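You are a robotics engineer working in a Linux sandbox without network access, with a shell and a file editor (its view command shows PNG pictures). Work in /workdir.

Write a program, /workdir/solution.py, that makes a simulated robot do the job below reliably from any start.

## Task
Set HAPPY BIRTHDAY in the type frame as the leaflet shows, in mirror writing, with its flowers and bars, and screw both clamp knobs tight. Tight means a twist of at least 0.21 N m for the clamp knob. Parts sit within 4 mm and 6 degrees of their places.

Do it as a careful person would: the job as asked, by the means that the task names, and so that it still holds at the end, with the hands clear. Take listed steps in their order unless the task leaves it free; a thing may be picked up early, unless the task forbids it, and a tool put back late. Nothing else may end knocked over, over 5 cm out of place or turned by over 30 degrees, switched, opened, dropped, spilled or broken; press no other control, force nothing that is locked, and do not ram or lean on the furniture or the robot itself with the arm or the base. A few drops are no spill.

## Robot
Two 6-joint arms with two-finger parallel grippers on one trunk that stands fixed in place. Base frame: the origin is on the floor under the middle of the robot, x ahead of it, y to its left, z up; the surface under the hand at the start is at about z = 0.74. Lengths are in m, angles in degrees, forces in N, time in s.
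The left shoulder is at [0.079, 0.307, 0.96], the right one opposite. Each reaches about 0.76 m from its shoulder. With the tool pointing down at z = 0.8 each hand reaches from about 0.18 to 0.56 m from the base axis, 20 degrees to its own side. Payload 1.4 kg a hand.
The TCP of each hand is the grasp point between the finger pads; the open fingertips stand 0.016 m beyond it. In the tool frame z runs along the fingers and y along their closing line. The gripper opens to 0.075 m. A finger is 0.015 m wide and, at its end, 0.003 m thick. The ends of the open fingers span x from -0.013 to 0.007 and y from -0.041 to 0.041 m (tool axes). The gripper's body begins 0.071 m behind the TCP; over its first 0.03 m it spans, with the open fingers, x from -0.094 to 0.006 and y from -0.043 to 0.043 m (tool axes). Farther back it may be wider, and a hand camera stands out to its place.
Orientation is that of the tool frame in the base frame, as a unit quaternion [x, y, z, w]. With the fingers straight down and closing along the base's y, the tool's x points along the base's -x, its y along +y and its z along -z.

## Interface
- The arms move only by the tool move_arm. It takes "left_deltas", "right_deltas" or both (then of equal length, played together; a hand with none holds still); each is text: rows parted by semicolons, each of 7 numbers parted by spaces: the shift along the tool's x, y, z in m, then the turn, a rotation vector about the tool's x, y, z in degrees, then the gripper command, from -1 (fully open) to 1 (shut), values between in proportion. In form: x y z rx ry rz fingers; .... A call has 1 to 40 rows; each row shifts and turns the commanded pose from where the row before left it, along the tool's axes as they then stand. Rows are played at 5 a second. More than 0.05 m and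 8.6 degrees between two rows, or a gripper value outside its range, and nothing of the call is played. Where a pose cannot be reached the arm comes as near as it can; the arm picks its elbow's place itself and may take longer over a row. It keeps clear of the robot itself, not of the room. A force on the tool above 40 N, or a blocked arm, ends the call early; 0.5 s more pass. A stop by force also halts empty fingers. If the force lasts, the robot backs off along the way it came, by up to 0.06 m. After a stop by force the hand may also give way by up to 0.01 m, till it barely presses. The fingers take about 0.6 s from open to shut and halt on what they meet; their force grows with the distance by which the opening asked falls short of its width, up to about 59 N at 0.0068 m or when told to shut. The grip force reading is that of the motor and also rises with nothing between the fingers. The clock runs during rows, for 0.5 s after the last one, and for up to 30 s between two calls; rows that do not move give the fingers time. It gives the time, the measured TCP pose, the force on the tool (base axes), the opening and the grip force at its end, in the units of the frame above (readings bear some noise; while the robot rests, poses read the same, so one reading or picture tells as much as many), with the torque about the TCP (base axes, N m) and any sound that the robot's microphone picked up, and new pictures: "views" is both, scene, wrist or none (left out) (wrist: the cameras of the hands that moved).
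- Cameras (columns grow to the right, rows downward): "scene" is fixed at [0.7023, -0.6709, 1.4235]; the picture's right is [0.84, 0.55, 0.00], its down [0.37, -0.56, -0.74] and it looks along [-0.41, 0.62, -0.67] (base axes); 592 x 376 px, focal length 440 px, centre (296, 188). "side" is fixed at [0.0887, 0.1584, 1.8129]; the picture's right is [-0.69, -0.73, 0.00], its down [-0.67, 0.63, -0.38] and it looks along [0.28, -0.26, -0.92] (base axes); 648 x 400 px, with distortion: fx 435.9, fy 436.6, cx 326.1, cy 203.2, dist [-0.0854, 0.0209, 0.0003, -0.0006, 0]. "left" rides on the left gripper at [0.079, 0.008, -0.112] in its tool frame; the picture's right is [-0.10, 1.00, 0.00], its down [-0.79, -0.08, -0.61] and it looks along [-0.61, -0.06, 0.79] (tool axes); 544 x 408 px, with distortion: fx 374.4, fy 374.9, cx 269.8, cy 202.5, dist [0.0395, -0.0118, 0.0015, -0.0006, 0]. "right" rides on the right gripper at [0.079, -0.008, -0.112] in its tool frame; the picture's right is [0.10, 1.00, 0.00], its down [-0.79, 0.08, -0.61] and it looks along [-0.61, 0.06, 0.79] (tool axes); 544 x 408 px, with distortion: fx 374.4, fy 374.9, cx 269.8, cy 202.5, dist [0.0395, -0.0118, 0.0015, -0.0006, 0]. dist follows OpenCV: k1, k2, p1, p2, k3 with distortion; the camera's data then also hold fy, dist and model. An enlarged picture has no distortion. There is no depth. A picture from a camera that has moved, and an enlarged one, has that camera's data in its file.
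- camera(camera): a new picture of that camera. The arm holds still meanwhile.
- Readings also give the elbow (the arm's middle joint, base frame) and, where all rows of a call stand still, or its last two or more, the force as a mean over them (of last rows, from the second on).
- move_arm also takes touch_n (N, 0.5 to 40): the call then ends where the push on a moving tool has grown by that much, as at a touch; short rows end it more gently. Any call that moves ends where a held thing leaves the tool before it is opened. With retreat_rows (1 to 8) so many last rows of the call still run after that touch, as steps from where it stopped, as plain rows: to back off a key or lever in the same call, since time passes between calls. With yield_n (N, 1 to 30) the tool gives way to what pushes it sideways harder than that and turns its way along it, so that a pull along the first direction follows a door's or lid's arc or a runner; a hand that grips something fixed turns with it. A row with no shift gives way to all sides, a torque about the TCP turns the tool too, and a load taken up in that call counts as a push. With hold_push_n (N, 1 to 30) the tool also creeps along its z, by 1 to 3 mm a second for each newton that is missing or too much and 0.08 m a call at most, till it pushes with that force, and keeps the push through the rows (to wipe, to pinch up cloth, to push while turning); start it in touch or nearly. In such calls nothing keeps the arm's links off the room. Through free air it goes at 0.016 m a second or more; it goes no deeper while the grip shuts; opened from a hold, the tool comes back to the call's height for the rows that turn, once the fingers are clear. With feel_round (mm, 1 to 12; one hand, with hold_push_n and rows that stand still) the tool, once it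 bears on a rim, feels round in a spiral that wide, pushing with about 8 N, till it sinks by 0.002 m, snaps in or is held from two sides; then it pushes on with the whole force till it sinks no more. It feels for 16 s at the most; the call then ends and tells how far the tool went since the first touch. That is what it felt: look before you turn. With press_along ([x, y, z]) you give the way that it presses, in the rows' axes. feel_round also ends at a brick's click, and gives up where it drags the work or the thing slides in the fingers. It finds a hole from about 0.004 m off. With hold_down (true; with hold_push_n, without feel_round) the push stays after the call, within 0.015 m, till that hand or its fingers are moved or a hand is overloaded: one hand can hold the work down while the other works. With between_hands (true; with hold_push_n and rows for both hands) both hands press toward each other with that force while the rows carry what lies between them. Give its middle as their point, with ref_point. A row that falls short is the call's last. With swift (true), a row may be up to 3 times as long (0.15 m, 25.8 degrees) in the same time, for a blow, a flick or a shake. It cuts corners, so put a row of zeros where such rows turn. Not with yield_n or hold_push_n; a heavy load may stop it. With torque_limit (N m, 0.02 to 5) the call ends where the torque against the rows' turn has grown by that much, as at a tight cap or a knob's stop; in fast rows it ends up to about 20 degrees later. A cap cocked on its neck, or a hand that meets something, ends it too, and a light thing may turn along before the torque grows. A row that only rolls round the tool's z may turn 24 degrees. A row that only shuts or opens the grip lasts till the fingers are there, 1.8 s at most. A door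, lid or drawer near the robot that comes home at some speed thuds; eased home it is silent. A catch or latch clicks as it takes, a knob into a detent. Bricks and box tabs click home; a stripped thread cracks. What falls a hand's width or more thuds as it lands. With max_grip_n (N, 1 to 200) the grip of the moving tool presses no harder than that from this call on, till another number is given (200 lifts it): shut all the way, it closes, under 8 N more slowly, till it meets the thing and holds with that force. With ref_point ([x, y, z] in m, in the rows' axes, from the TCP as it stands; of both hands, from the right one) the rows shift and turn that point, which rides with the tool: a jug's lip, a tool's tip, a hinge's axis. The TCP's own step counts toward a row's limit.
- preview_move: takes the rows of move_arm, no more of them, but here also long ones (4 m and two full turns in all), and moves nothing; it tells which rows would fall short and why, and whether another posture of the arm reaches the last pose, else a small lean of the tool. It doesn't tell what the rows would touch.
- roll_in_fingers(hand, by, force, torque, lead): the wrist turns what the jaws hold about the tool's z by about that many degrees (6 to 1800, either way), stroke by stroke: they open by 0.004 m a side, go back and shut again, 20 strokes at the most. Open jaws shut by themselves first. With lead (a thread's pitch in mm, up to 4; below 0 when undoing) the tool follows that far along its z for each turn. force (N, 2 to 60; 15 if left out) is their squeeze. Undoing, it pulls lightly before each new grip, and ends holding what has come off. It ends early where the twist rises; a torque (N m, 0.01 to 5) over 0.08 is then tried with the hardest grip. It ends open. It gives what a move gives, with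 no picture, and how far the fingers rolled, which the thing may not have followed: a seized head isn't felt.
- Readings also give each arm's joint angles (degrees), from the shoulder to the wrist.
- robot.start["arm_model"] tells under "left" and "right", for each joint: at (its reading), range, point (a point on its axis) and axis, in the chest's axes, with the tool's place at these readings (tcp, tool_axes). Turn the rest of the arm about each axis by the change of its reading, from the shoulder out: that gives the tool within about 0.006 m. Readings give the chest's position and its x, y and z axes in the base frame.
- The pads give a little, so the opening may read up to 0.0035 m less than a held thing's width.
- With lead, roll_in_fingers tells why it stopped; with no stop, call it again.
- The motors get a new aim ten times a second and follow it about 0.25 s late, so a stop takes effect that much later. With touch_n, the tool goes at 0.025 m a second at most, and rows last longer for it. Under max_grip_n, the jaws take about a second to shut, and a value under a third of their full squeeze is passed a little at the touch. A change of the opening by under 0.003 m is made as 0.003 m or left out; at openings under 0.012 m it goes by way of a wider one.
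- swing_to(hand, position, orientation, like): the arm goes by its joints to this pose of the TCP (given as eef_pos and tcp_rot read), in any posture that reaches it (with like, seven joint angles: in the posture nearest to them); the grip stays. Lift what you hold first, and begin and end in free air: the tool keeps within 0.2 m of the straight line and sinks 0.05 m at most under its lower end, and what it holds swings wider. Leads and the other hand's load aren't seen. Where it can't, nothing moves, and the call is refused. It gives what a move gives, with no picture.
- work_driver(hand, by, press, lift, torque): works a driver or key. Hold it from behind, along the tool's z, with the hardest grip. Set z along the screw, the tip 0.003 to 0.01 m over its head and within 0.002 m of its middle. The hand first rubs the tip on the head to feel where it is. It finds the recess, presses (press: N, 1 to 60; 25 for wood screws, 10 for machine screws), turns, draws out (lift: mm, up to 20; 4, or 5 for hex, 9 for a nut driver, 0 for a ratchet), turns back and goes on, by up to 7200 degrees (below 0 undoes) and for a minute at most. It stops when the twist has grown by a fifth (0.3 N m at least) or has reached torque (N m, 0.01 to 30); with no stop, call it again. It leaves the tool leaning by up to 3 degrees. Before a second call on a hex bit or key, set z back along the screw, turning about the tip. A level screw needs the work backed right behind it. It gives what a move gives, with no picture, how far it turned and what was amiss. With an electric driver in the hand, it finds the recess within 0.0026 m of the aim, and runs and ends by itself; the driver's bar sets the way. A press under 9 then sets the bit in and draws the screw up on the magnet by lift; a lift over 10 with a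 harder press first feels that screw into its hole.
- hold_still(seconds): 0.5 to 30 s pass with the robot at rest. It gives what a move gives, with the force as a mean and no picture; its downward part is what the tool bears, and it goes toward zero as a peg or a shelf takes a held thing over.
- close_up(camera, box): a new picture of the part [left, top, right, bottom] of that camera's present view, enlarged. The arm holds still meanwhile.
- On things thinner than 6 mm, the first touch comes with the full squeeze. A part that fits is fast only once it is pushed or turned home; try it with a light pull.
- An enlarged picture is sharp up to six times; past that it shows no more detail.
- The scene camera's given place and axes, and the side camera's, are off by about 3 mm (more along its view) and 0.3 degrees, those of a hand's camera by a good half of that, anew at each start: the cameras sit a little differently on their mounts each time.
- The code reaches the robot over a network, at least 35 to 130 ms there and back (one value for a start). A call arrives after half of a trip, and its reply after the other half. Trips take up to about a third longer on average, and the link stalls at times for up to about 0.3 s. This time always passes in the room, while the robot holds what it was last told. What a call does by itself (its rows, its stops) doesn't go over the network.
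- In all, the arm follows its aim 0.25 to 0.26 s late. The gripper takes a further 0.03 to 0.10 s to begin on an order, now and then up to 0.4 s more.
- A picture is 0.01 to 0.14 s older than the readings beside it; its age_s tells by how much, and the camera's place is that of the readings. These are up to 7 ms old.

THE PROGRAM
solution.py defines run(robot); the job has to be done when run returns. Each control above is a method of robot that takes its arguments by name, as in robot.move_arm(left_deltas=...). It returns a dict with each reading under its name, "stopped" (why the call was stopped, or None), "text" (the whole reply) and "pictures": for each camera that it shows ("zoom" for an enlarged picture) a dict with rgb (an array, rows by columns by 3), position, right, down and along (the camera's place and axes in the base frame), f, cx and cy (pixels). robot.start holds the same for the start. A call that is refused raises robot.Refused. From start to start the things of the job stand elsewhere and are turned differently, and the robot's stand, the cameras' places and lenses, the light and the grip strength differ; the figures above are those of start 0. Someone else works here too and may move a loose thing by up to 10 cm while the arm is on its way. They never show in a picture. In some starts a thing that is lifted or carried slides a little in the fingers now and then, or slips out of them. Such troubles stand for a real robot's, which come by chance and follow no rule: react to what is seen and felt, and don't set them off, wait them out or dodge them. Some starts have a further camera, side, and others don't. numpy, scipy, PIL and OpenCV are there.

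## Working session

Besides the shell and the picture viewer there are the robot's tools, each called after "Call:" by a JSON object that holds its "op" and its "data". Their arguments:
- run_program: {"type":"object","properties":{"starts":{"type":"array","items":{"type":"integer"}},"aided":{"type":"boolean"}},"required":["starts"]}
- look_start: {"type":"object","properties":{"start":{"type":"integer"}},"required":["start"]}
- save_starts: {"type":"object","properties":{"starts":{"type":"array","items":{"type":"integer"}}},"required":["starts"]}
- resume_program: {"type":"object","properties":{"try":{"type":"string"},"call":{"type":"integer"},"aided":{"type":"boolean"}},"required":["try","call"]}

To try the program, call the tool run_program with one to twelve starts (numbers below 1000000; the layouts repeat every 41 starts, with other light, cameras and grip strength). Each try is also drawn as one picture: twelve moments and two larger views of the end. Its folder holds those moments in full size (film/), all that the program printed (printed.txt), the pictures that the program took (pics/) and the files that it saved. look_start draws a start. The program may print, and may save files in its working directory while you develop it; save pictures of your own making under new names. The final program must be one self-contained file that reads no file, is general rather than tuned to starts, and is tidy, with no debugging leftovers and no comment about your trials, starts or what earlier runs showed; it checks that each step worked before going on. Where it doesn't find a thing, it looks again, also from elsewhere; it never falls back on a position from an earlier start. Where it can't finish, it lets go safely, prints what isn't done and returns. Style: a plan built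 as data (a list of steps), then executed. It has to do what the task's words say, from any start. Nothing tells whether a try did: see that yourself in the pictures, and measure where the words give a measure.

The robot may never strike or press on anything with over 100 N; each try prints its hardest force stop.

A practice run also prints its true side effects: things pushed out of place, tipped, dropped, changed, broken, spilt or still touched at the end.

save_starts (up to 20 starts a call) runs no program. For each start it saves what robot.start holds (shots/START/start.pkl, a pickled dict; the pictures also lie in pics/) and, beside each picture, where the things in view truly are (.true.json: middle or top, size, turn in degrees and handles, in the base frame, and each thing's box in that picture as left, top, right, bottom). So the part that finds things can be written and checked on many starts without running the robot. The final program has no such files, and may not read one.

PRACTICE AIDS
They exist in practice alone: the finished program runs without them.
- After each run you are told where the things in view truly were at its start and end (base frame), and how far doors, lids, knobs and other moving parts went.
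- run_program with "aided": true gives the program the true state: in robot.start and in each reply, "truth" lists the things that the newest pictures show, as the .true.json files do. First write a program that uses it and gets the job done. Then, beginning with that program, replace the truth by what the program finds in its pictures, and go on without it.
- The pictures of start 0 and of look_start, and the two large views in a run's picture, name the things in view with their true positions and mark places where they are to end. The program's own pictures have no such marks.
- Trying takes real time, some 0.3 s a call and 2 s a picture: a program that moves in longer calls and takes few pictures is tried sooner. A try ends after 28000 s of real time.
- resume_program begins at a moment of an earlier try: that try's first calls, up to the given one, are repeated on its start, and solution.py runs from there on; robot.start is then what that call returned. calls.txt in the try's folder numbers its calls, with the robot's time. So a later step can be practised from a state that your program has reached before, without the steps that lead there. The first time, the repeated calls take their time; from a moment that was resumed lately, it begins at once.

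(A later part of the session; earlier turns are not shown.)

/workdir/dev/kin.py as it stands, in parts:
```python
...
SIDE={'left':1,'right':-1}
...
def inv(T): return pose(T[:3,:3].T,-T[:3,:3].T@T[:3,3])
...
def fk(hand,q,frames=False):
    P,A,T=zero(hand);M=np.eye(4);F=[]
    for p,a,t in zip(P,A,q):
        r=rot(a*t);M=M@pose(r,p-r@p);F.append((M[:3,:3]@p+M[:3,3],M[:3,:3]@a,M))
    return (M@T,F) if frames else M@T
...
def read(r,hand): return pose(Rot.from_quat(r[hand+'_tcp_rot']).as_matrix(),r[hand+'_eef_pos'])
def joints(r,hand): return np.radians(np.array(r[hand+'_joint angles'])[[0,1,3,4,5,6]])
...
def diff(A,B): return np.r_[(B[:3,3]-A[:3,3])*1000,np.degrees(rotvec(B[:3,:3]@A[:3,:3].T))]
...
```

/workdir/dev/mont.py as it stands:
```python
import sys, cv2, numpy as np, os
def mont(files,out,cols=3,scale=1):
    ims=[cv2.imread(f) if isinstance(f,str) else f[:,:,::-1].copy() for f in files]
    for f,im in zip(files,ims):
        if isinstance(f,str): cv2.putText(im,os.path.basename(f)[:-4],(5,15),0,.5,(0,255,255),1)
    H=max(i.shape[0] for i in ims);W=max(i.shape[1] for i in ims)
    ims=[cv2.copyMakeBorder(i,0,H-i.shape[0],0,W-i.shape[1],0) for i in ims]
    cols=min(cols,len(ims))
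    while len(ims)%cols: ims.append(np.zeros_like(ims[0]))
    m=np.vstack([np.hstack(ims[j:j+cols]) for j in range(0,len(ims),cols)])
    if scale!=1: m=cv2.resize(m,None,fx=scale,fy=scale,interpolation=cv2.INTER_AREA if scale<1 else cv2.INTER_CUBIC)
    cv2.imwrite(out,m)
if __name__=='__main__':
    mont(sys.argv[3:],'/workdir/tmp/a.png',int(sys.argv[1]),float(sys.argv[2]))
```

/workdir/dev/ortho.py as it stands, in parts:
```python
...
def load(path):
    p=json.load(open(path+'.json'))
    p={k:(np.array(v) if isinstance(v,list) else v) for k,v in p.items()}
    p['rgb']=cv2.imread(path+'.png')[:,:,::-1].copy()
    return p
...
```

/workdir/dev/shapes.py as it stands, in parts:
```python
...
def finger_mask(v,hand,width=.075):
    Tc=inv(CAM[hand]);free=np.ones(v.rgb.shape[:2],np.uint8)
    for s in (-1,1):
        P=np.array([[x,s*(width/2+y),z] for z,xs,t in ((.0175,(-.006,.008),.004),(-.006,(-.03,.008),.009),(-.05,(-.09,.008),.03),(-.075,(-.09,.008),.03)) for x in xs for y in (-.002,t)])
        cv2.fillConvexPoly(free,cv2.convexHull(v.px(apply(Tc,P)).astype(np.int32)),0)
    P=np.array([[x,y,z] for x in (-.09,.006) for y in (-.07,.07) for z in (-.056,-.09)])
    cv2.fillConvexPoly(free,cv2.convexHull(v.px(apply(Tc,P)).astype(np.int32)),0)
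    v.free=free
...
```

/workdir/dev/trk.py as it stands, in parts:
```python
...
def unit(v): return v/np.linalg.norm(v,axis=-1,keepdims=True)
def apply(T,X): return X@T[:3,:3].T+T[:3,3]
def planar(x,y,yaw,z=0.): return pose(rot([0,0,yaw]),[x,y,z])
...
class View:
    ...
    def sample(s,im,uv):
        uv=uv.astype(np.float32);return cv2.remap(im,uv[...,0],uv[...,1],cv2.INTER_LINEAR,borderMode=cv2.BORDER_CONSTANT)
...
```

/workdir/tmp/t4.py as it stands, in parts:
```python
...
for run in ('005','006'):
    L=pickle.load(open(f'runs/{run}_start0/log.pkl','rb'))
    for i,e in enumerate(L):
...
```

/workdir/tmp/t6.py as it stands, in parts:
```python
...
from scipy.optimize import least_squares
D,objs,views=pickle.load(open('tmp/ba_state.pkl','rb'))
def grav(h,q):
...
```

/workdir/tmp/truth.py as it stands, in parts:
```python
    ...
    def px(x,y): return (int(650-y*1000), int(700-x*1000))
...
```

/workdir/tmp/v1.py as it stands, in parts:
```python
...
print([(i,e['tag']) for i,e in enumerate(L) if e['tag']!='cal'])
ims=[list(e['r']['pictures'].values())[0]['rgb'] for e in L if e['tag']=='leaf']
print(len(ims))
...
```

```bash
cd /workdir; cat runs/008_start0/out.txt
```

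```text
swing 1.0 e [-0.2  0.9 -1.  -0.3 -0.6 -2.6] [-4.4 -4.6  1. ] [-2.4, -1.0, -0.5]
swing 2.2 e [-1.   0.4 -1.4 -0.4  0.2 -4.5] [-14.7   0.8  -2.2] [-4.2, -3.2, -0.2]
still 3.3 e [-0.1  0.4 -0.6 -0.3  0.3 -0.7] [-4.2 -0.8  0.4] [-3.7, -2.7, 0.0]
still 4.4 e [-0.1  0.4 -0.5 -0.3  0.3 -0.6] [-4.1 -0.8  0.5] [-3.3, -1.6, -0.5]
still 5.5 e [-0.1  0.3 -0.5 -0.3  0.3 -0.6] [-4.  -0.8  0.5] [-3.4, -3.0, -0.9]
zero 6.3 e [-0.1  0.3 -0.5 -0.3  0.3 -0.6] [-3.9 -0.7  0.5] [-2.6, -2.0, -0.8]
zero 7.1 e [-0.1  0.3 -0.5 -0.3  0.3 -0.6] [-3.9 -0.7  0.6] [-3.4, -3.1, -0.8]
zero 7.9 e [-0.1  0.3 -0.5 -0.3  0.3 -0.6] [-3.8 -0.7  0.6] [-2.1, -2.0, -0.8]
zero 8.7 e [-0.1  0.3 -0.5 -0.3  0.3 -0.6] [-3.7 -0.6  0.6] [-3.0, -1.6, -0.7]
zero 9.4 e [-0.1  0.3 -0.5 -0.3  0.3 -0.6] [-3.7 -0.6  0.7] [-2.4, -2.5, -0.9]
zero10 12.3 e [-0.1  0.3 -0.4 -0.3  0.3 -0.6] [-3.3 -0.7  0.8] [-2.5, -2.0, -0.5]
j2 0.5 13.1 e [-0.2  0.3  0.1 -0.2  0.2 -0.6] [-1.5  1.5  2.7] [0.8, 0.7, 0.1]
j2 1.0 13.9 e [-0.2  0.3  0.4 -0.1  0.2 -0.6] [0.1 2.9 3.8] [1.6, 0.6, 0.4]
j2 1.5 14.7 e [-0.1  0.3  0.5 -0.1  0.3 -0.6] [0.6 3.5 3.9] [-0.3, 0.6, 0.4]
j2 2.0 15.4 e [-0.2  0.3  0.5 -0.1  0.3 -0.6] [0.3 3.3 3.6] [0.4, 0.8, 1.0]
still 17.0 e [-0.2  0.3  0.4 -0.1  0.3 -0.6] [0.3 3.2 3.5] [0.7, 1.1, 0.9]
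j2 2.5 17.8 e [-0.2  0.3  0.4 -0.1  0.3 -0.6] [0.1 3.  3.5] [1.2, 2.8, 1.1]
j2 3.0 18.6 e [-0.2  0.3  0.4 -0.1  0.3 -0.6] [-0.1  3.1  3.4] [1.7, 1.6, 0.3]
j2 3.5 19.4 e [-0.2  0.3  0.9 -0.2  0.3 -0.6] [1.5 4.6 5. ] [0.3, 1.4, 0.6]
j2 4.0 20.2 e [-0.2  0.3  1.  -0.3  0.3 -0.6] [1.9 4.7 5.3] [-0.6, 0.5, 0.2]
still 21.8 e [-0.1  0.3  1.  -0.2  0.3 -0.6] [2.  4.5 5.2] [-0.2, 0.0, 0.3]
j2 3.0 22.6 e [-0.1  0.3 -0.  -0.2  0.3 -0.6] [-1.7  1.   1.9] [-1.1, 0.6, 0.4]
j2 2.0 23.4 e [-0.1  0.3 -0.7 -0.2  0.3 -0.6] [-4.3 -1.5 -0.6] [-1.7, -2.0, 0.7]
still 24.9 e [-0.1  0.3 -0.6 -0.2  0.3 -0.6] [-3.8 -1.1 -0.2] [-2.5, -1.3, -0.5]
j2 1.0 25.7 e [-0.1  0.3 -0.5 -0.1  0.2 -0.6] [-3.4 -0.5  0.2] [-2.5, -2.5, -0.1]
j2 0.0 26.5 e [-0.1  0.3 -0.7 -0.1  0.2 -0.6] [-3.8 -0.8 -0.6] [-2.2, -1.6, -0.6]
j1 0.5 27.3 e [-0.1  0.8 -0.7  0.   0.3 -0.6] [-2.9 -0.1  2.9] [-1.8, -1.8, 0.4]
j1 1.0 28.1 e [-0.2  1.2 -0.7 -0.1  0.2 -0.6] [-2.4  1.   6.3] [-4.3, -4.4, 0.6]
j1 1.5 28.9 e [-0.1  1.1 -0.7 -0.1  0.2 -0.6] [-2.3  0.4  5.4] [-2.3, -4.2, -0.4]
j1 2.0 29.7 e [-0.1  1.3 -0.6  0.   0.2 -0.6] [-1.6  0.9  7. ] [-4.1, -3.6, -0.6]
still 31.3 e [-0.1  0.9 -0.4 -0.1  0.2 -0.6] [-1.6  1.1  5. ] [-4.7, -3.4, -0.1]
j1 2.5 32.1 e [-0.1  1.4 -0.4  0.   0.2 -0.6] [-0.3  2.4  8.4] [-1.7, -0.1, 1.7]
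j1 3.0 32.9 e [-0.1  1.1 -0.4 -0.1  0.3 -0.6] [-1.4  1.4  6.3] [-3.2, -3.8, 0.2]
j1 3.5 33.7 e [-0.2  1.3 -0.4 -0.1  0.3 -0.6] [-1.   1.9  7.7] [-3.4, -3.7, -0.2]
j1 4.0 34.5 e [-0.2  1.2 -0.4 -0.1  0.3 -0.6] [-1.2  2.   6.9] [-3.8, -2.4, 0.6]
still 36.1 e [-0.2  1.1 -0.4 -0.1  0.3 -0.6] [-1.2  2.   6.7] [-1.9, -2.8, 0.5]
j1 3.0 36.9 e [-0.1  0.2 -0.4  0.   0.3 -0.5] [-2.7 -0.4 -0.1] [-0.1, -0.2, 0.5]
j1 2.0 37.8 e [-0.1 -0.8 -0.1 -0.1  0.2 -0.5] [-3.3 -1.2 -5.9] [-0.5, 1.1, -0.8]
still 39.3 e [-0.1 -0.7 -0.1  0.   0.2 -0.5] [-3.  -1.  -5.8] [2.2, 1.9, -0.5]
j1 1.0 40.1 e [-0.1 -1.7 -0.1  0.   0.2 -0.5] [ -4.7  -2.6 -12.7] [3.0, 2.7, -1.2]
j1 0.0 40.9 e [ 0.  -1.9 -0.1  0.   0.2 -0.4] [ -4.7  -2.8 -14.3] [3.4, 3.1, -1.6]
swing 42.0 e [ 1.4  1.1 -0.4  0.8 -3.1 -1.8] [ 12.4 -18.    6.8] [-5.7, -4.6, 0.2]
still 43.1 e [-0.1  0.9 -0.1  0.2 -0.7 -0.6] [ 2.7 -0.6  7.5] [-4.2, -1.6, -0.5]
still 44.1 e [-0.1  0.9 -0.1  0.2 -0.7 -0.6] [ 2.7 -0.6  7.5] [-5.2, -2.1, -1.0]
still 45.2 e [-0.1  0.9 -0.1  0.2 -0.7 -0.6] [ 2.8 -0.6  7.5] [-6.3, -1.7, -0.7]
zero 46.0 e [-0.1  0.9 -0.1  0.2 -0.7 -0.6] [ 2.8 -0.6  7.4] [-4.5, -1.4, 0.9]
zero 46.8 e [-0.1  0.8 -0.   0.2 -0.7 -0.6] [ 2.8 -0.5  7.4] [-4.4, -1.6, -1.4]
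zero 47.6 e [-0.1  0.8 -0.   0.2 -0.7 -0.5] [ 2.8 -0.5  7.4] [-4.2, -2.0, 0.0]
zero 48.4 e [-0.1  0.8 -0.   0.2 -0.7 -0.5] [ 2.8 -0.5  7.4] [-5.6, -2.5, 0.1]
zero 49.1 e [-0.1  0.8 -0.   0.2 -0.7 -0.5] [ 2.8 -0.5  7.4] [-4.3, -2.0, -0.9]
zero10 51.9 e [-0.1  0.8 -0.   0.2 -0.7 -0.5] [ 2.9 -0.5  7.3] [-3.8, -1.8, 0.2]
j2 0.5 52.8 e [-0.1  0.8 -1.3  0.5 -0.7 -0.5] [-1.5 -2.2  0.2] [-3.7, -1.3, -0.6]
j2 1.0 53.6 e [-0.1  0.7 -0.8  0.4 -0.7 -0.6] [ 0.4 -1.2  2.7] [0.9, 0.3, -0.3]
j2 1.5 54.5 e [-0.1  0.7 -0.4  0.4 -0.7 -0.6] [ 2.  -0.5  4.5] [0.4, 0.3, 0.6]
j2 2.0 55.3 e [-0.1  0.7 -0.4  0.5 -0.7 -0.5] [ 2.1 -0.4  4.1] [-0.9, -0.8, 0.0]
still 56.9 e [-0.1  0.7 -0.4  0.5 -0.7 -0.5] [ 2.1 -0.4  4.1] [-1.8, 0.4, 1.1]
j2 2.5 57.6 e [-0.1  0.7 -0.   0.5 -0.7 -0.5] [3.6 0.4 5.8] [0.0, -0.1, 0.8]
j2 3.0 58.4 e [-0.1  0.6  0.2  0.5 -0.5 -0.5] [4.1 0.8 6.7] [-2.2, 0.0, -0.1]
j2 3.5 59.2 e [-0.1  0.6 -0.1  0.4 -0.5 -0.5] [2.7 0.4 4.9] [1.7, 0.6, 1.1]
j2 4.0 60.0 e [-0.1  0.6 -0.6  0.5 -0.5 -0.5] [ 1.  -0.5  2.5] [1.5, 1.5, 1.0]
still 61.6 e [ 0.   0.6 -0.6  0.5 -0.5 -0.5] [ 1.1 -0.8  2.4] [-2.0, -0.3, 0.1]
j2 3.0 62.6 e [-0.1  0.6 -1.1  0.5 -0.5 -0.5] [-0.9 -1.7  0.2] [-0.7, -0.6, -0.4]
j2 2.0 63.4 e [ 0.   0.7 -0.9  0.5 -0.5 -0.5] [ 0.1 -1.3  1.4] [-5.6, -2.9, -0.2]
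still 65.0 e [-0.1  0.6 -0.8  0.5 -0.5 -0.5] [ 0.3 -0.9  1.7] [0.7, 0.5, 0.5]
j2 1.0 65.8 e [ 0.   0.7 -0.2  0.2 -0.5 -0.5] [ 1.8 -0.6  4.9] [-0.7, 0.1, 0.4]
j2 0.0 66.6 e [ 0.   0.7 -1.2  0.3 -0.5 -0.5] [-1.8 -2.6  0.8] [-6.2, -3.1, -0.2]
j1 0.5 67.4 e [ 0.   1.2 -0.9  0.3 -0.5 -0.5] [ 0.6 -1.6  6.6] [-2.2, -1.5, -0.7]
j1 1.0 68.4 e [ 0.   1.  -0.2  0.1 -0.5 -0.5] [ 2.5 -0.9  8.1] [-5.7, -1.4, -0.3]
j1 1.5 69.3 e [ 0.   1.5 -0.9  0.2 -0.5 -0.5] [ 1.2 -1.   9.2] [0.3, -0.1, 0.8]
j1 2.0 70.1 e [ 0.   1.8 -0.9  0.2 -0.5 -0.5] [ 1.6 -0.6 11.6] [-4.2, -2.1, -0.2]
still 71.7 e [ 0.   1.8 -0.9  0.2 -0.5 -0.5] [ 1.6 -0.6 11.4] [-4.4, -1.7, 0.9]
j1 2.5 72.5 e [ 0.   0.9  0.1 -0.1 -0.4 -0.5] [ 2.6 -0.4  8.3] [-5.7, -3.6, -1.0]
j1 3.0 73.3 e [-0.1  1.3  0.2 -0.1 -0.4 -0.5] [ 3.6  0.5 12.6] [-0.8, -0.7, 1.1]
j1 3.5 74.0 e [ 0.   1.1  0.1 -0.1 -0.4 -0.5] [ 3.  -0.1  9.6] [-6.4, -2.1, 1.0]
j1 4.0 74.8 e [ 0.   1.   0.2 -0.3 -0.4 -0.5] [ 2.8 -0.3  9.1] [-8.0, -2.9, 0.1]
still 76.4 e [ 0.   0.8  0.3 -0.4 -0.4 -0.5] [ 2.3 -0.4  8.6] [-5.4, -2.2, 0.7]
j1 3.0 77.2 e [ 0.  -0.1  0.4 -0.4 -0.4 -0.5] [-0.3 -1.4  0.2] [3.8, 2.4, 0.7]
j1 2.0 78.3 e [ 0.  -1.1  1.1 -0.7 -0.4 -0.5] [-0.1 -1.4 -4.9] [1.0, 1.1, 0.2]
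still 79.9 e [ 0.  -1.   1.1 -0.6 -0.4 -0.5] [-0.  -1.7 -4.8] [1.3, -0.3, -0.7]
j1 1.0 80.7 e [-0.1 -2.   1.  -0.6 -0.4 -0.5] [ -2.6  -2.1 -13.3] [-1.2, -1.0, -2.0]
j1 0.0 81.5 e [ 0.  -2.9  1.3 -0.7 -0.4 -0.5] [ -3.6  -3.3 -20.4] [1.0, 0.5, -1.8]
```

```bash
cd /workdir; python3 tmp/truth.py | cut -c1-220 | tail -14; cat > tmp/v2.py <<'E'
import pickle,sys,numpy as np,cv2
sys.path.insert(0,'dev')
from mont import mont
from shapes import *
D,objs,views=pickle.load(open('tmp/ba_state.pkl','rb'))
print({k:round(float(v),2) for k,v in D.items()},objs[15:])
pics=[]
for run in ('005','006'):
    L=pickle.load(open(f'runs/{run}_start0/log.pkl','rb'))
    for i,e in enumerate(L):
        if e['tag'] in ('cal','view'): pics.append([e['r']['pictures'][e['h']]]+([L[i+1]['r']['pictures']['zoom']] if e['tag']=='view' else []))
out=[]
for k,(w,ps) in enumerate(zip(views,pics)):
    for p in ps:
        v=View(p);finger_mask(v,w['h']);v.T=w['T'];v.k=k;out.append(v)
pickle.dump(out,open('tmp/views0.pkl','wb'))
for nm,X,s in (('knob',[.257,-.085,.752],.025),('knob2',[.48,.048,.752],.025),('clamp',[.378,-.40,.752],.05)):
    ims=[]
    for i,v in enumerate(out):
        C=apply(inv(v.T),np.array(X));u=v.px(C);r=v.f*s/C[2]
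        if C[2]>0 and (u>r*.5).all() and (u<np.array(v.rgb.shape[1::-1])-r*.5).all() and v.free[int(u[1]),int(u[0])]:
            k=150/r;im=cv2.warpAffine(v.rgb,np.array([[k,0,150-k*u[0]],[0,k,150-k*u[1]]]),(300,300),flags=cv2.INTER_CUBIC)
            el=np.degrees(np.arccos(unit(v.T[:3,3]-X)[2]))
            cv2.putText(im,'%d %.0f'%(i,el),(5,15),0,.5,(255,255,0));ims.append((el+20*(v.f>500),im))
    ims.sort(key=lambda t:-t[0]);mont([i for _,i in ims[:6]],f'tmp/{nm}.png',6,1)
mont(['tmp/knob.png','tmp/knob2.png','tmp/clamp.png'],'tmp/a.png',1,1)
E
python3 tmp/v2.py
```

```text
0 16; 1 16; 2 16; 3 16; 4 16; 5 16; 6 16; 7 16; 8 16; 9 16; 10 16; 11 16; 12 16; 13 16; 14 16; 15 16; 16 16; 17 16; 18 16; 19 16; 
flower type block 40 {(0.027, 0.03, 0.023)} [ 0.228 -0.4    0.752] [0.747 0.439 0.752] {(0.74, 0.763)} set()
letter h type block 40 {(0.022, 0.03, 0.023)} [ 0.204 -0.376  0.752] [0.66  0.377 0.752] {(0.74, 0.763)} set()
letter a type block 40 {(0.024, 0.03, 0.023)} [ 0.239 -0.121  0.752] [0.709 0.482 0.752] {(0.74, 0.763)} set()
letter p type block 40 {(0.019, 0.03, 0.023)} [ 0.228 -0.45   0.752] [0.671 0.213 0.752] {(0.74, 0.763)} set()
letter y type block 40 {(0.023, 0.03, 0.023)} [ 0.231 -0.308  0.752] [0.706 0.448 0.752] {(0.74, 0.763)} set()
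letter b type block 20 {(0.02, 0.03, 0.023)} [ 0.238 -0.109  0.752] [0.598 0.547 0.752] {(0.74, 0.763)} set()
letter i type block 20 {(0.012, 0.03, 0.023)} [ 0.223 -0.344  0.752] [0.61  0.177 0.752] {(0.74, 0.763)} set()
letter r type block 19 {(0.022, 0.03, 0.023)} [ 0.232 -0.041  0.752] [0.719 0.472 0.752] {(0.74, 0.763)} set()
letter t type block 19 {(0.018, 0.03, 0.023)} [ 0.173 -0.355  0.752] [0.52  0.092 0.752] {(0.74, 0.763)} set()
letter d type block 20 {(0.021, 0.03, 0.023)} [ 0.251 -0.395  0.752] [ 0.663 -0.022  0.752] {(0.74, 0.763)} set()
spacing bar 22 {(0.162, 0.018, 0.015)} [0.222 0.113 0.747] [0.632 0.525 0.747] {(0.74, 0.755)} set()
{'depth': 29.81, 'wood': 20.36, 'top': 22.72, 'iw': 81.9, 'il': 74.42, 'rw': 12.47, 'bed': 5.73, 'rail': 15.18, 'ear': 111.25, 'sx': -55.2, 'sy': 50.0, 'pr': 6.86, 'ph': 18.94, 'sr': 2.16, 'sh': 30.94, 'scx': 73.87, 'scy': 102.71, 'scr': 3.44, 'sch': 5.43, 'w*': 27.1, 'wH': 21.95, 'wP': 18.85, 'wD': 21.03, 'wY': 22.9, 'wR': 21.29, 'wT': 17.98, 'wN': 23.4, 'wA': 23.93, 'wB': 19.87, 'wS': 19.46, 'wE': 18.47, 'wI': 11.95} [('F', np.float64(0.3666963920051028), np.float64(-0.00011058282593984024), np.float64(-0.0004130724939403471)), ('S', np.float64(0.3617060157693425), np.float64(0.17780121032227555), np.float64(1.4784708808783935)), ('E', np.float64(0.36101178888978835), np.float64(0.30322066366444594), np.float64(4.662682507647791))]
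```

View /workdir/tmp/a.png

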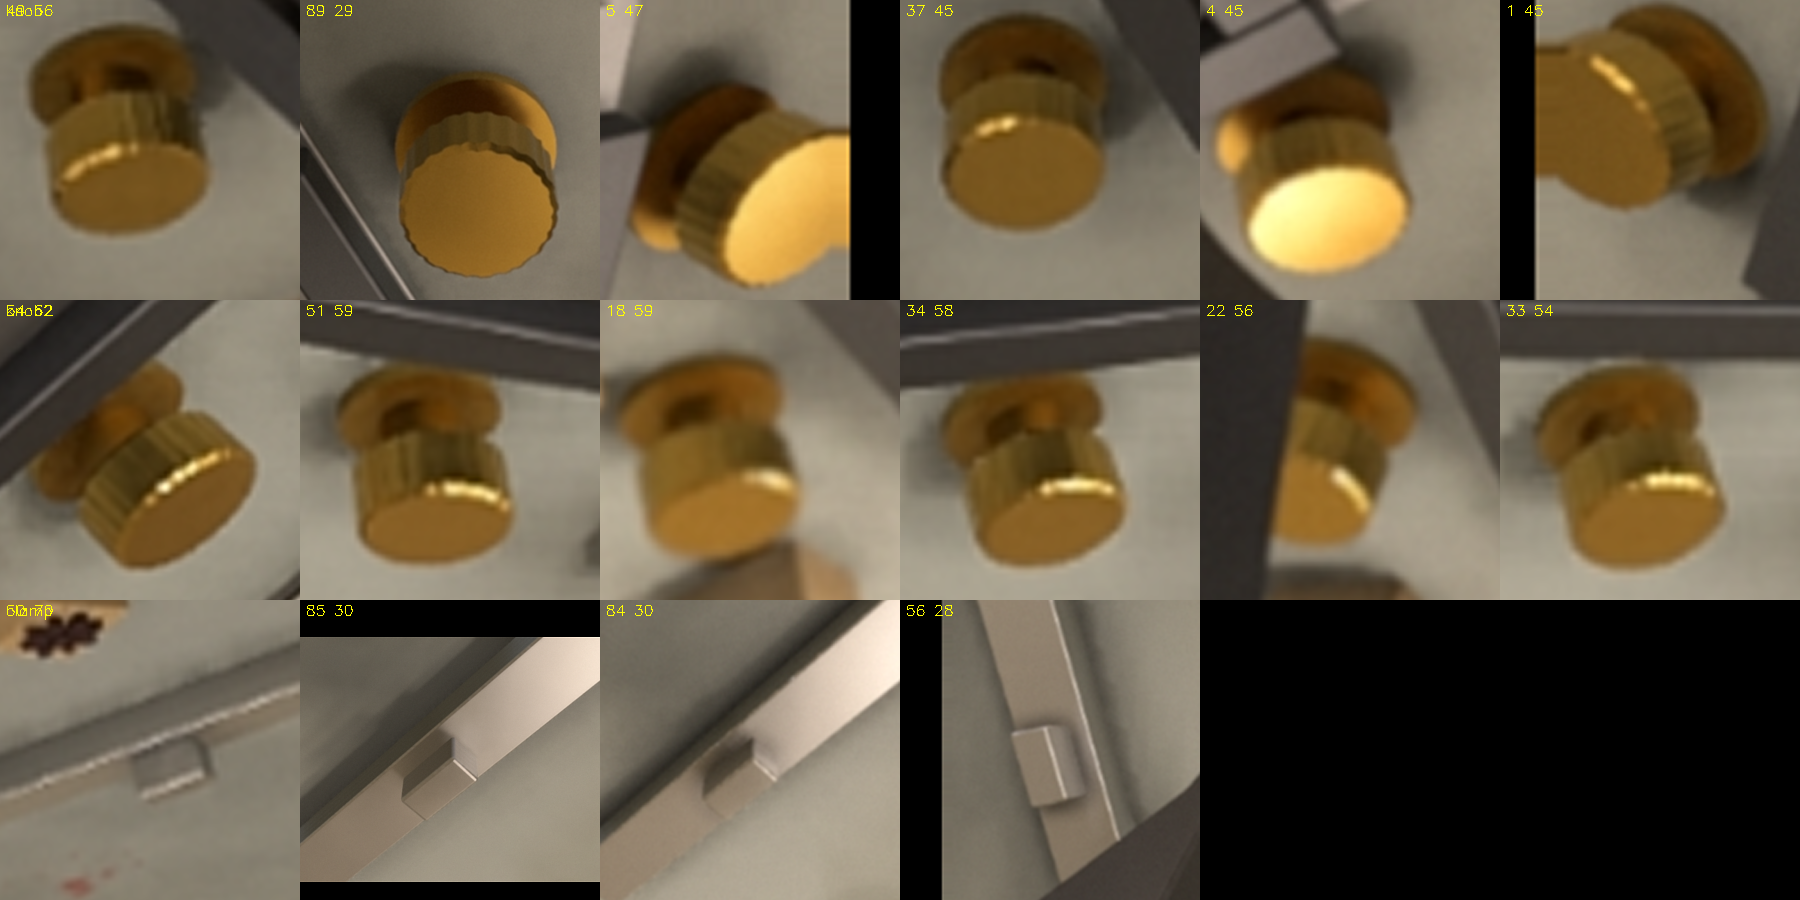

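```bash
cd /workdir; cat > tmp/k1.py <<'E'
import pickle,sys,numpy as np,cv2
sys.path.insert(0,'dev')
from kin import *
from mont import mont
for i in range(20):
    s=pickle.load(open(f'shots/{i}/start.pkl','rb'))
    p=s['pictures']['scene']
    print(i,s['chest position'],[abs(diff(fk(h,joints(s,h)),read(s,h))).max().round(1) for h in SIDE],s['left_eef_pos'],s['right_eef_pos'],np.round(p['position'],2),round(p['f']),p['rgb'].shape[:2],p.get('dist') is not None,'side' in s['pictures'])
L=pickle.load(open('runs/005_start0/log.pkl','rb'))
ims=[list(e['r']['pictures'].values())[0] for e in L if e['tag']=='table']
for p in ims: print({k:v for k,v in p.items() if k in('f','cx','cy','age_s')},p['rgb'].shape,np.median(p['rgb'].reshape(-1,3),0))
mont([p['rgb'] for p in ims],'tmp/a.png',3,.8)
E
python3 tmp/k1.py; cat runs/005_start0/calls.txt | head -3; grep -n "close_up" dev/e2.py
```

```text
0 [0.0, 0.0, 0.9599] [np.float64(0.3), np.float64(0.2)] [0.2937, 0.4123, 0.9615] [0.3379, -0.202, 0.9644] [ 0.7  -0.67  1.42] 440 (376, 592) False True
1 [0.0, 0.0, 0.9599] [np.float64(0.2), np.float64(0.2)] [0.3409, 0.198, 0.9641] [0.3025, -0.1358, 0.9908] [ 0.68 -0.55  1.53] 494 (376, 592) False True
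2 [-0.0001, -0.0001, 0.9599] [np.float64(0.4), np.float64(0.3)] [0.2974, 0.1488, 1.0223] [0.2523, -0.1022, 1.0179] [0.11 0.79 1.4 ] 467 (376, 592) False True
3 [-0.0001, -0.0001, 0.9601] [np.float64(0.4), np.float64(0.5)] [0.3059, 0.1294, 0.99] [0.2463, -0.4807, 0.9607] [ 0.68 -0.6   1.66] 396 (376, 592) False True
4 [-0.0, 0.0001, 0.9599] [np.float64(0.4), np.float64(0.4)] [0.2916, 0.4134, 0.9966] [0.3297, -0.2154, 0.9641] [0.54 0.78 1.39] 393 (376, 592) False True
5 [0.0, -0.0, 0.96] [np.float64(0.5), np.float64(0.4)] [0.3144, 0.1038, 0.965] [0.3101, -0.2422, 0.9641] [ 0.65 -0.62  1.45] 425 (376, 592) False True
6 [0.0001, 0.0, 0.9599] [np.float64(0.2), np.float64(0.2)] [0.2612, 0.0777, 0.9966] [0.2975, -0.1506, 0.9637] [ 0.2  -0.78  1.47] 466 (376, 592) False True
7 [-0.0001, 0.0001, 0.9598] [np.float64(0.1), np.float64(0.2)] [0.3044, 0.1343, 1.0065] [0.2974, -0.1491, 0.9638] [0.19 1.11 1.71] 516 (376, 592) False True
8 [-0.0002, -0.0002, 0.9599] [np.float64(0.5), np.float64(0.4)] [0.3003, 0.1449, 0.9637] [0.3042, -0.132, 1.0123] [0.7  0.7  1.56] 373 (376, 592) False True
9 [0.0001, 0.0002, 0.9598] [np.float64(0.2), np.float64(0.4)] [0.2951, 0.406, 0.9616] [0.3024, -0.2525, 0.9636] [ 0.6  -0.7   1.43] 452 (376, 592) False True
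10 [-0.0002, 0.0, 0.9601] [np.float64(0.3), np.float64(0.6)] [0.2876, 0.4233, 0.9609] [0.3409, -0.1972, 0.9639] [0.7  0.83 1.38] 393 (376, 592) False True
11 [-0.0001, 0.0001, 0.9601] [np.float64(0.3), np.float64(0.1)] [0.2981, 0.1453, 0.998] [0.2823, -0.4307, 0.9602] [0.67 1.15 1.7 ] 516 (376, 592) False True
12 [0.0001, -0.0001, 0.9599] [np.float64(0.2), np.float64(0.3)] [0.2685, 0.4535, 0.9622] [0.3045, -0.1307, 0.9642] [0.7  0.62 1.6 ] 415 (376, 592) False True
13 [-0.0, 0.0, 0.9601] [np.float64(0.1), np.float64(0.1)] [0.347, 0.1889, 0.9644] [0.3142, -0.111, 0.9647] [0.08 0.9  1.51] 435 (376, 592) False True
14 [0.0001, 0.0001, 0.9601] [np.float64(0.2), np.float64(0.2)] [0.2687, 0.0529, 0.9884] [0.2815, -0.276, 1.0111] [ 0.61 -0.76  1.49] 442 (376, 592) False True
15 [-0.0001, 0.0, 0.9599] [np.float64(0.5), np.float64(0.3)] [0.269, 0.0345, 0.9672] [0.3021, -0.252, 0.964] [0.   1.1  1.61] 516 (376, 592) False True
16 [0.0001, 0.0001, 0.9602] [np.float64(0.3), np.float64(0.2)] [0.3026, 0.1445, 0.9977] [0.3009, -0.1407, 1.002] [0.03 0.76 1.51] 465 (376, 592) False True
17 [-0.0, -0.0001, 0.96] [np.float64(0.3), np.float64(0.3)] [0.3105, 0.1262, 0.9645] [0.3346, -0.2084, 0.964] [ 0.11 -0.68  1.43] 516 (376, 592) False True
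18 [0.0, 0.0001, 0.9599] [np.float64(0.3), np.float64(0.5)] [0.3057, 0.1271, 0.966] [0.2709, -0.4511, 0.9988] [0.71 0.75 1.53] 376 (376, 592) False True
19 [0.0001, -0.0001, 0.9601] [np.float64(0.5), np.float64(0.5)] [0.2716, 0.0287, 0.988] [0.3133, -0.2395, 1.0169] [ 0.71 -0.56  1.69] 516 (376, 592) False True
{'f': 1858.8, 'cx': 152.2, 'cy': 162.6, 'age_s': 0.032} (376, 592, 3) [124. 123. 110.]
{'f': 1445.7, 'cx': 16.4, 'cy': 359.0, 'age_s': 0.032} (376, 592, 3) [135. 133. 122.]
{'f': 1445.7, 'cx': 407.8, 'cy': -89.9, 'age_s': 0.055} (376, 592, 3) [127. 126. 114.]
{'f': 1960.3, 'cx': 437.7, 'cy': 9.7, 'age_s': 0.05} (398, 648, 3) [101.  95.  86.]
{'f': 1471.2, 'cx': 705.6, 'cy': -202.0, 'age_s': 0.05} (398, 648, 3) [139. 134. 119.]
{'f': 1506.8, 'cx': 162.8, 'cy': 276.5, 'age_s': 0.04} (398, 648, 3) [125. 121. 108.]
1 1.2 s move_arm
2 3.4 s move_arm
3 3.5 s close_up
12:        r=robot.close_up(camera=c,box=[int(b) for b in box]);log.append(dict(h=c,r=r,tag=tag))
```

View /workdir/tmp/a.png

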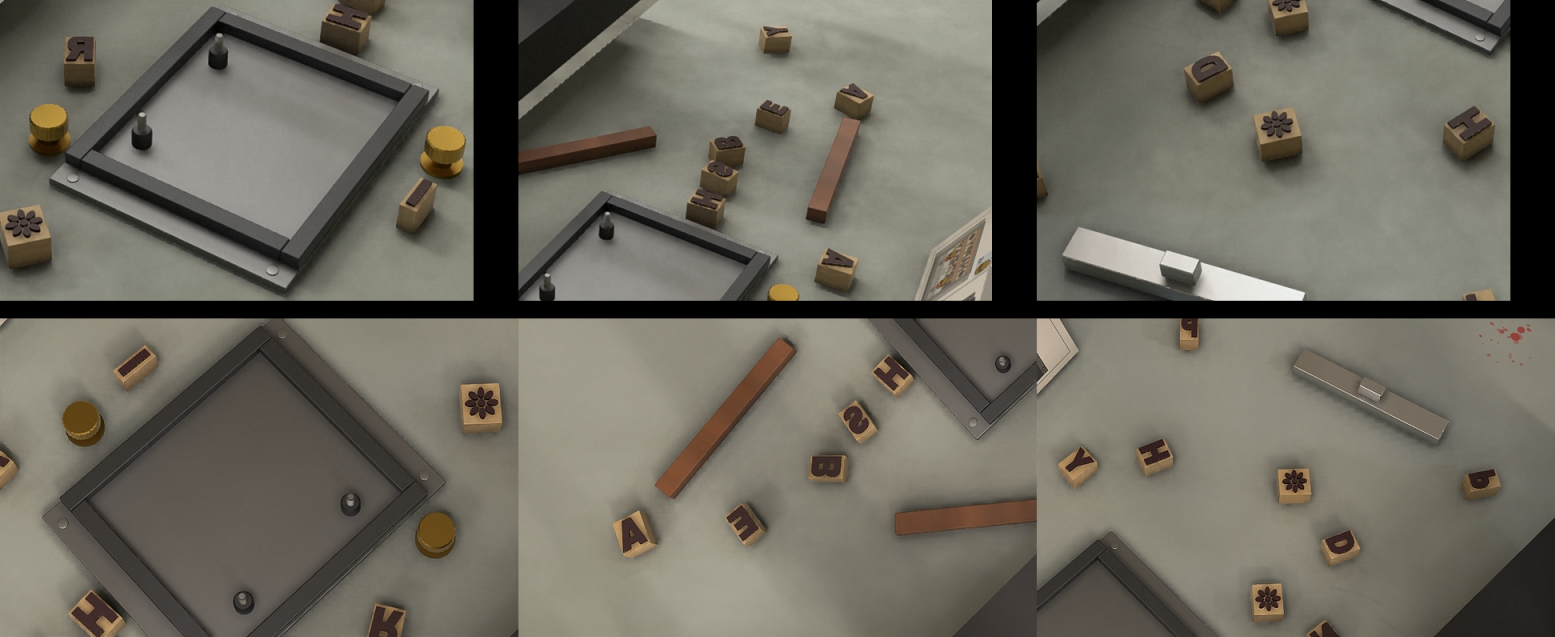

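```bash
cd /workdir; cat > tmp/lf.py <<'E'
import pickle,sys,numpy as np,cv2
sys.path.insert(0,'dev')
from trk import *
from scipy.optimize import least_squares
C={2:[(1281-1184,107),(1400-1184,35),(1455-1184,140),(1371-1184,232)],4:[(655-592,528-376),(754-592,438-376),(821-592,517-376),(768-592,640-376)],7:[(686-592,890-752),(774-592,814-752),(820-592,903-752),(758-592,985-752)],0:[(560,92),(556,250),(401,317),(452,172)],
6:[(428,755-752),(565,850-752),(447,957-752),(366,852-752)],3:[(501,492-376),(455,641-376),(358,658-376),(413,536-376)],5:[(1735-1184,438-376),(1712-1184,567-376),(1585-1184,633-376),(1650-1184,501-376)]}
V={k:View(pickle.load(open(f'shots/{k}/start.pkl','rb'))['pictures']['scene']) for k in C}
def res(x):
    W,H,l,z=x[:4];o=[]
    for i,k in enumerate(C):
        P=np.array([[H*np.sin(l),W/2,H*np.cos(l)],[H*np.sin(l),-W/2,H*np.cos(l)],[0,-W/2,0],[0,W/2,0]])
        o.append(V[k].px(apply(inv(V[k].T)@planar(*x[4+3*i:7+3*i],.74+z),P))-C[k])
    return np.ravel(o)
r=least_squares(res,np.r_[.43,.3,.6,0,[.6,0,0]*len(C)],loss='soft_l1');print(r.x[:4],r.x[4:].reshape(-1,3),res(r.x).reshape(-1,8).round(1))
E
python3 tmp/lf.py
```

```text
[0.413  0.2839 0.5306 0.0334] [[ 0.6552  0.0921  0.1282]
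 [ 0.7766  0.0558 -0.1098]
 [ 0.6599  0.0673 -0.1449]
 [ 0.6037 -0.0333  0.1414]
 [ 0.6095  0.0336  0.1333]
 [ 0.6535 -0.0144 -0.0107]
 [ 0.6222  0.1051 -0.022 ]] [[ -0.1   0.5  -0.5  -1.    1.9  -6.1  -0.3   0.3]
 [  1.    2.2   0.1  -0.2  -0.1   8.   -1.4  -3.6]
 [ -0.5   3.7  -0.3   0.8   6.   -8.7  -0.   -1.1]
 [  1.1  -0.7  -0.9   0.    2.    0.1  -2.4   0.7]
 [  3.1   0.4 -15.6  -6.    0.9   0.6  -0.5   0.9]
 [ -0.2  -0.9  -0.8   0.4   1.1   0.1   0.5   0.2]
 [  1.2  -1.    0.8   0.2  -1.3  -1.3 -16.7  11.6]]
```

```bash
cd /workdir; python3 - <<'E'
import pickle,sys,numpy as np,cv2
sys.path.insert(0,'dev')
from mont import mont
ims=[]
for k,(x,y) in {2:(70,20),4:(30,50),7:(60,40),6:(340,0),3:(310,100),0:(352,80)}.items():
    im=pickle.load(open(f'shots/{k}/start.pkl','rb'))['pictures']['scene']['rgb'][y:y+250,x:x+240]
    ims.append(cv2.resize(im,(600,625),interpolation=cv2.INTER_CUBIC))
mont(ims,'tmp/a.png',3,1)
E
```

```text
(no output)
```

View /workdir/tmp/a.png

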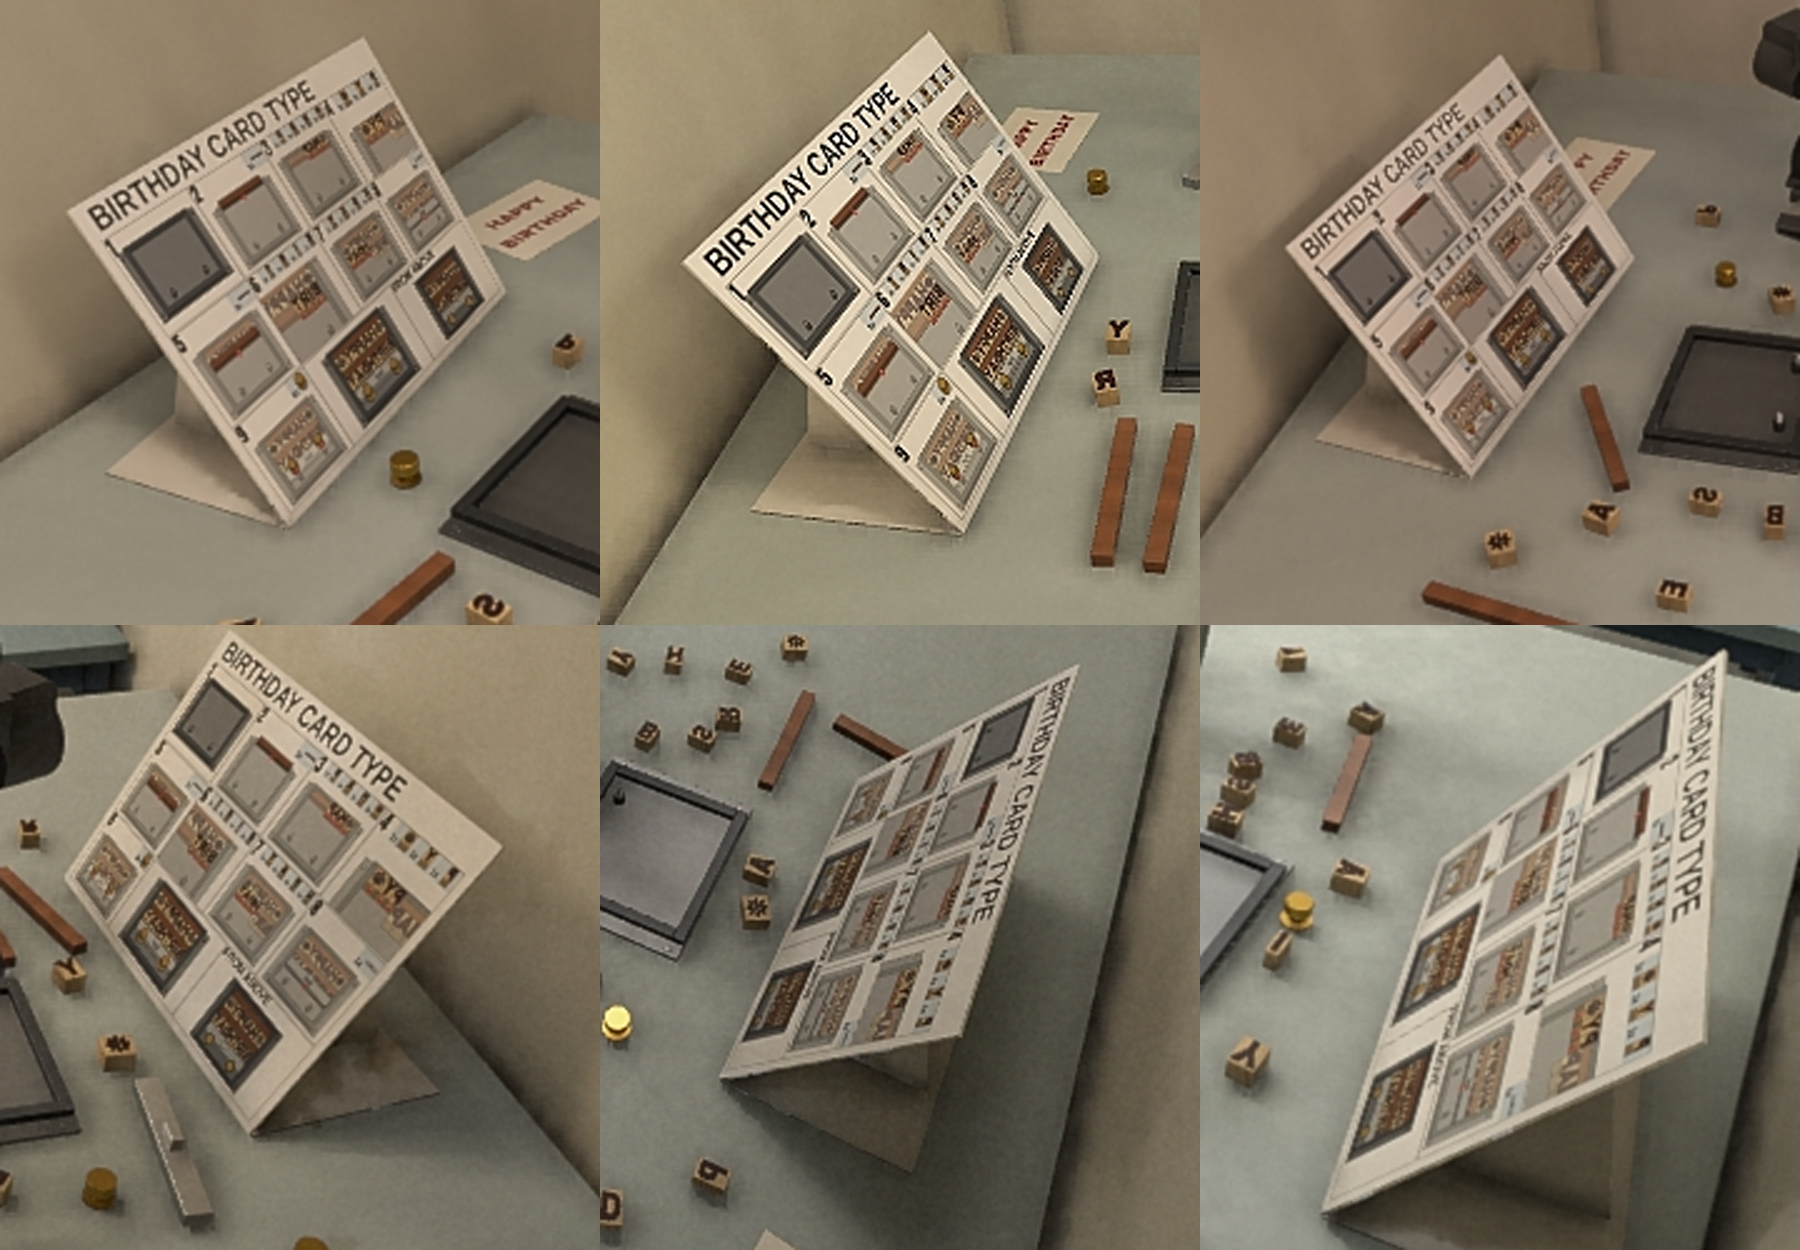

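```bash
cd /workdir; python3 - <<'E'
s=open('tmp/lf.py').read().split('\n')
s[4:6]=["""C={k:np.array(p)/2.5+o-.5 for k,(o,p) in {2:((70,20),[(67,210),(363,37),(507,292),(283,525)]),4:((30,50),[(82,262),(330,30),(499,258),(364,529)]),7:((60,40),[(85,247),(302,54),(434,259),(271,476)]),6:((340,0),[(228,3),(503,223),(251,506),(64,253)]),3:((310,100),[(480,39),(361,410),(121,453),(257,153)]),0:((352,80),[(526,27),(505,417),(122,588),(240,237)])}.items()}"""]
s.append("""
W,H,l,z=r.x[:4];ims=[]
for i,k in enumerate(C):
    b,a=np.mgrid[:int(H*1000),:int(W*1000)];h=H-b/1000;P=np.stack([h*np.sin(l),W/2-a/1000,h*np.cos(l)],-1)
    ims.append(V[k].sample(V[k].rgb,V[k].px(apply(inv(V[k].T)@planar(*r.x[4+3*i:7+3*i],.74+z),P))))
from mont import mont
mont(ims,'tmp/a.png',3,1)
""")
open('tmp/lf.py','w').write('\n'.join(s))
E
python3 tmp/lf.py
```

```text
[0.4152 0.2964 0.5277 0.0127] [[ 0.677   0.072   0.0997]
 [ 0.7824  0.0412 -0.1187]
 [ 0.6701  0.0413 -0.1393]
 [ 0.6137  0.0666  0.1085]
 [ 0.6499 -0.0026 -0.0169]
 [ 0.5977 -0.0158  0.1358]] [[-1.6 -0.2  0.3 -0.9  0.1 -0.8  0.8  0.6]
 [ 0.6 -0.6 -0.3  1.3  0.1 -0.6 -0.5  0.7]
 [ 0.3  0.1 -0.3 -0.1  0.4 -0.8 -0.4  0.4]
 [ 0.4  1.   0.6 -0.7 -0.5  0.3 -0.8 -0.6]
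 [-0.1  0.1  0.2 -0.3 -0.2 -0.1 -0.   0.6]
 [-0.8  1.4 -0.2 -0.2  0.6  0.   0.6  0.1]]
```

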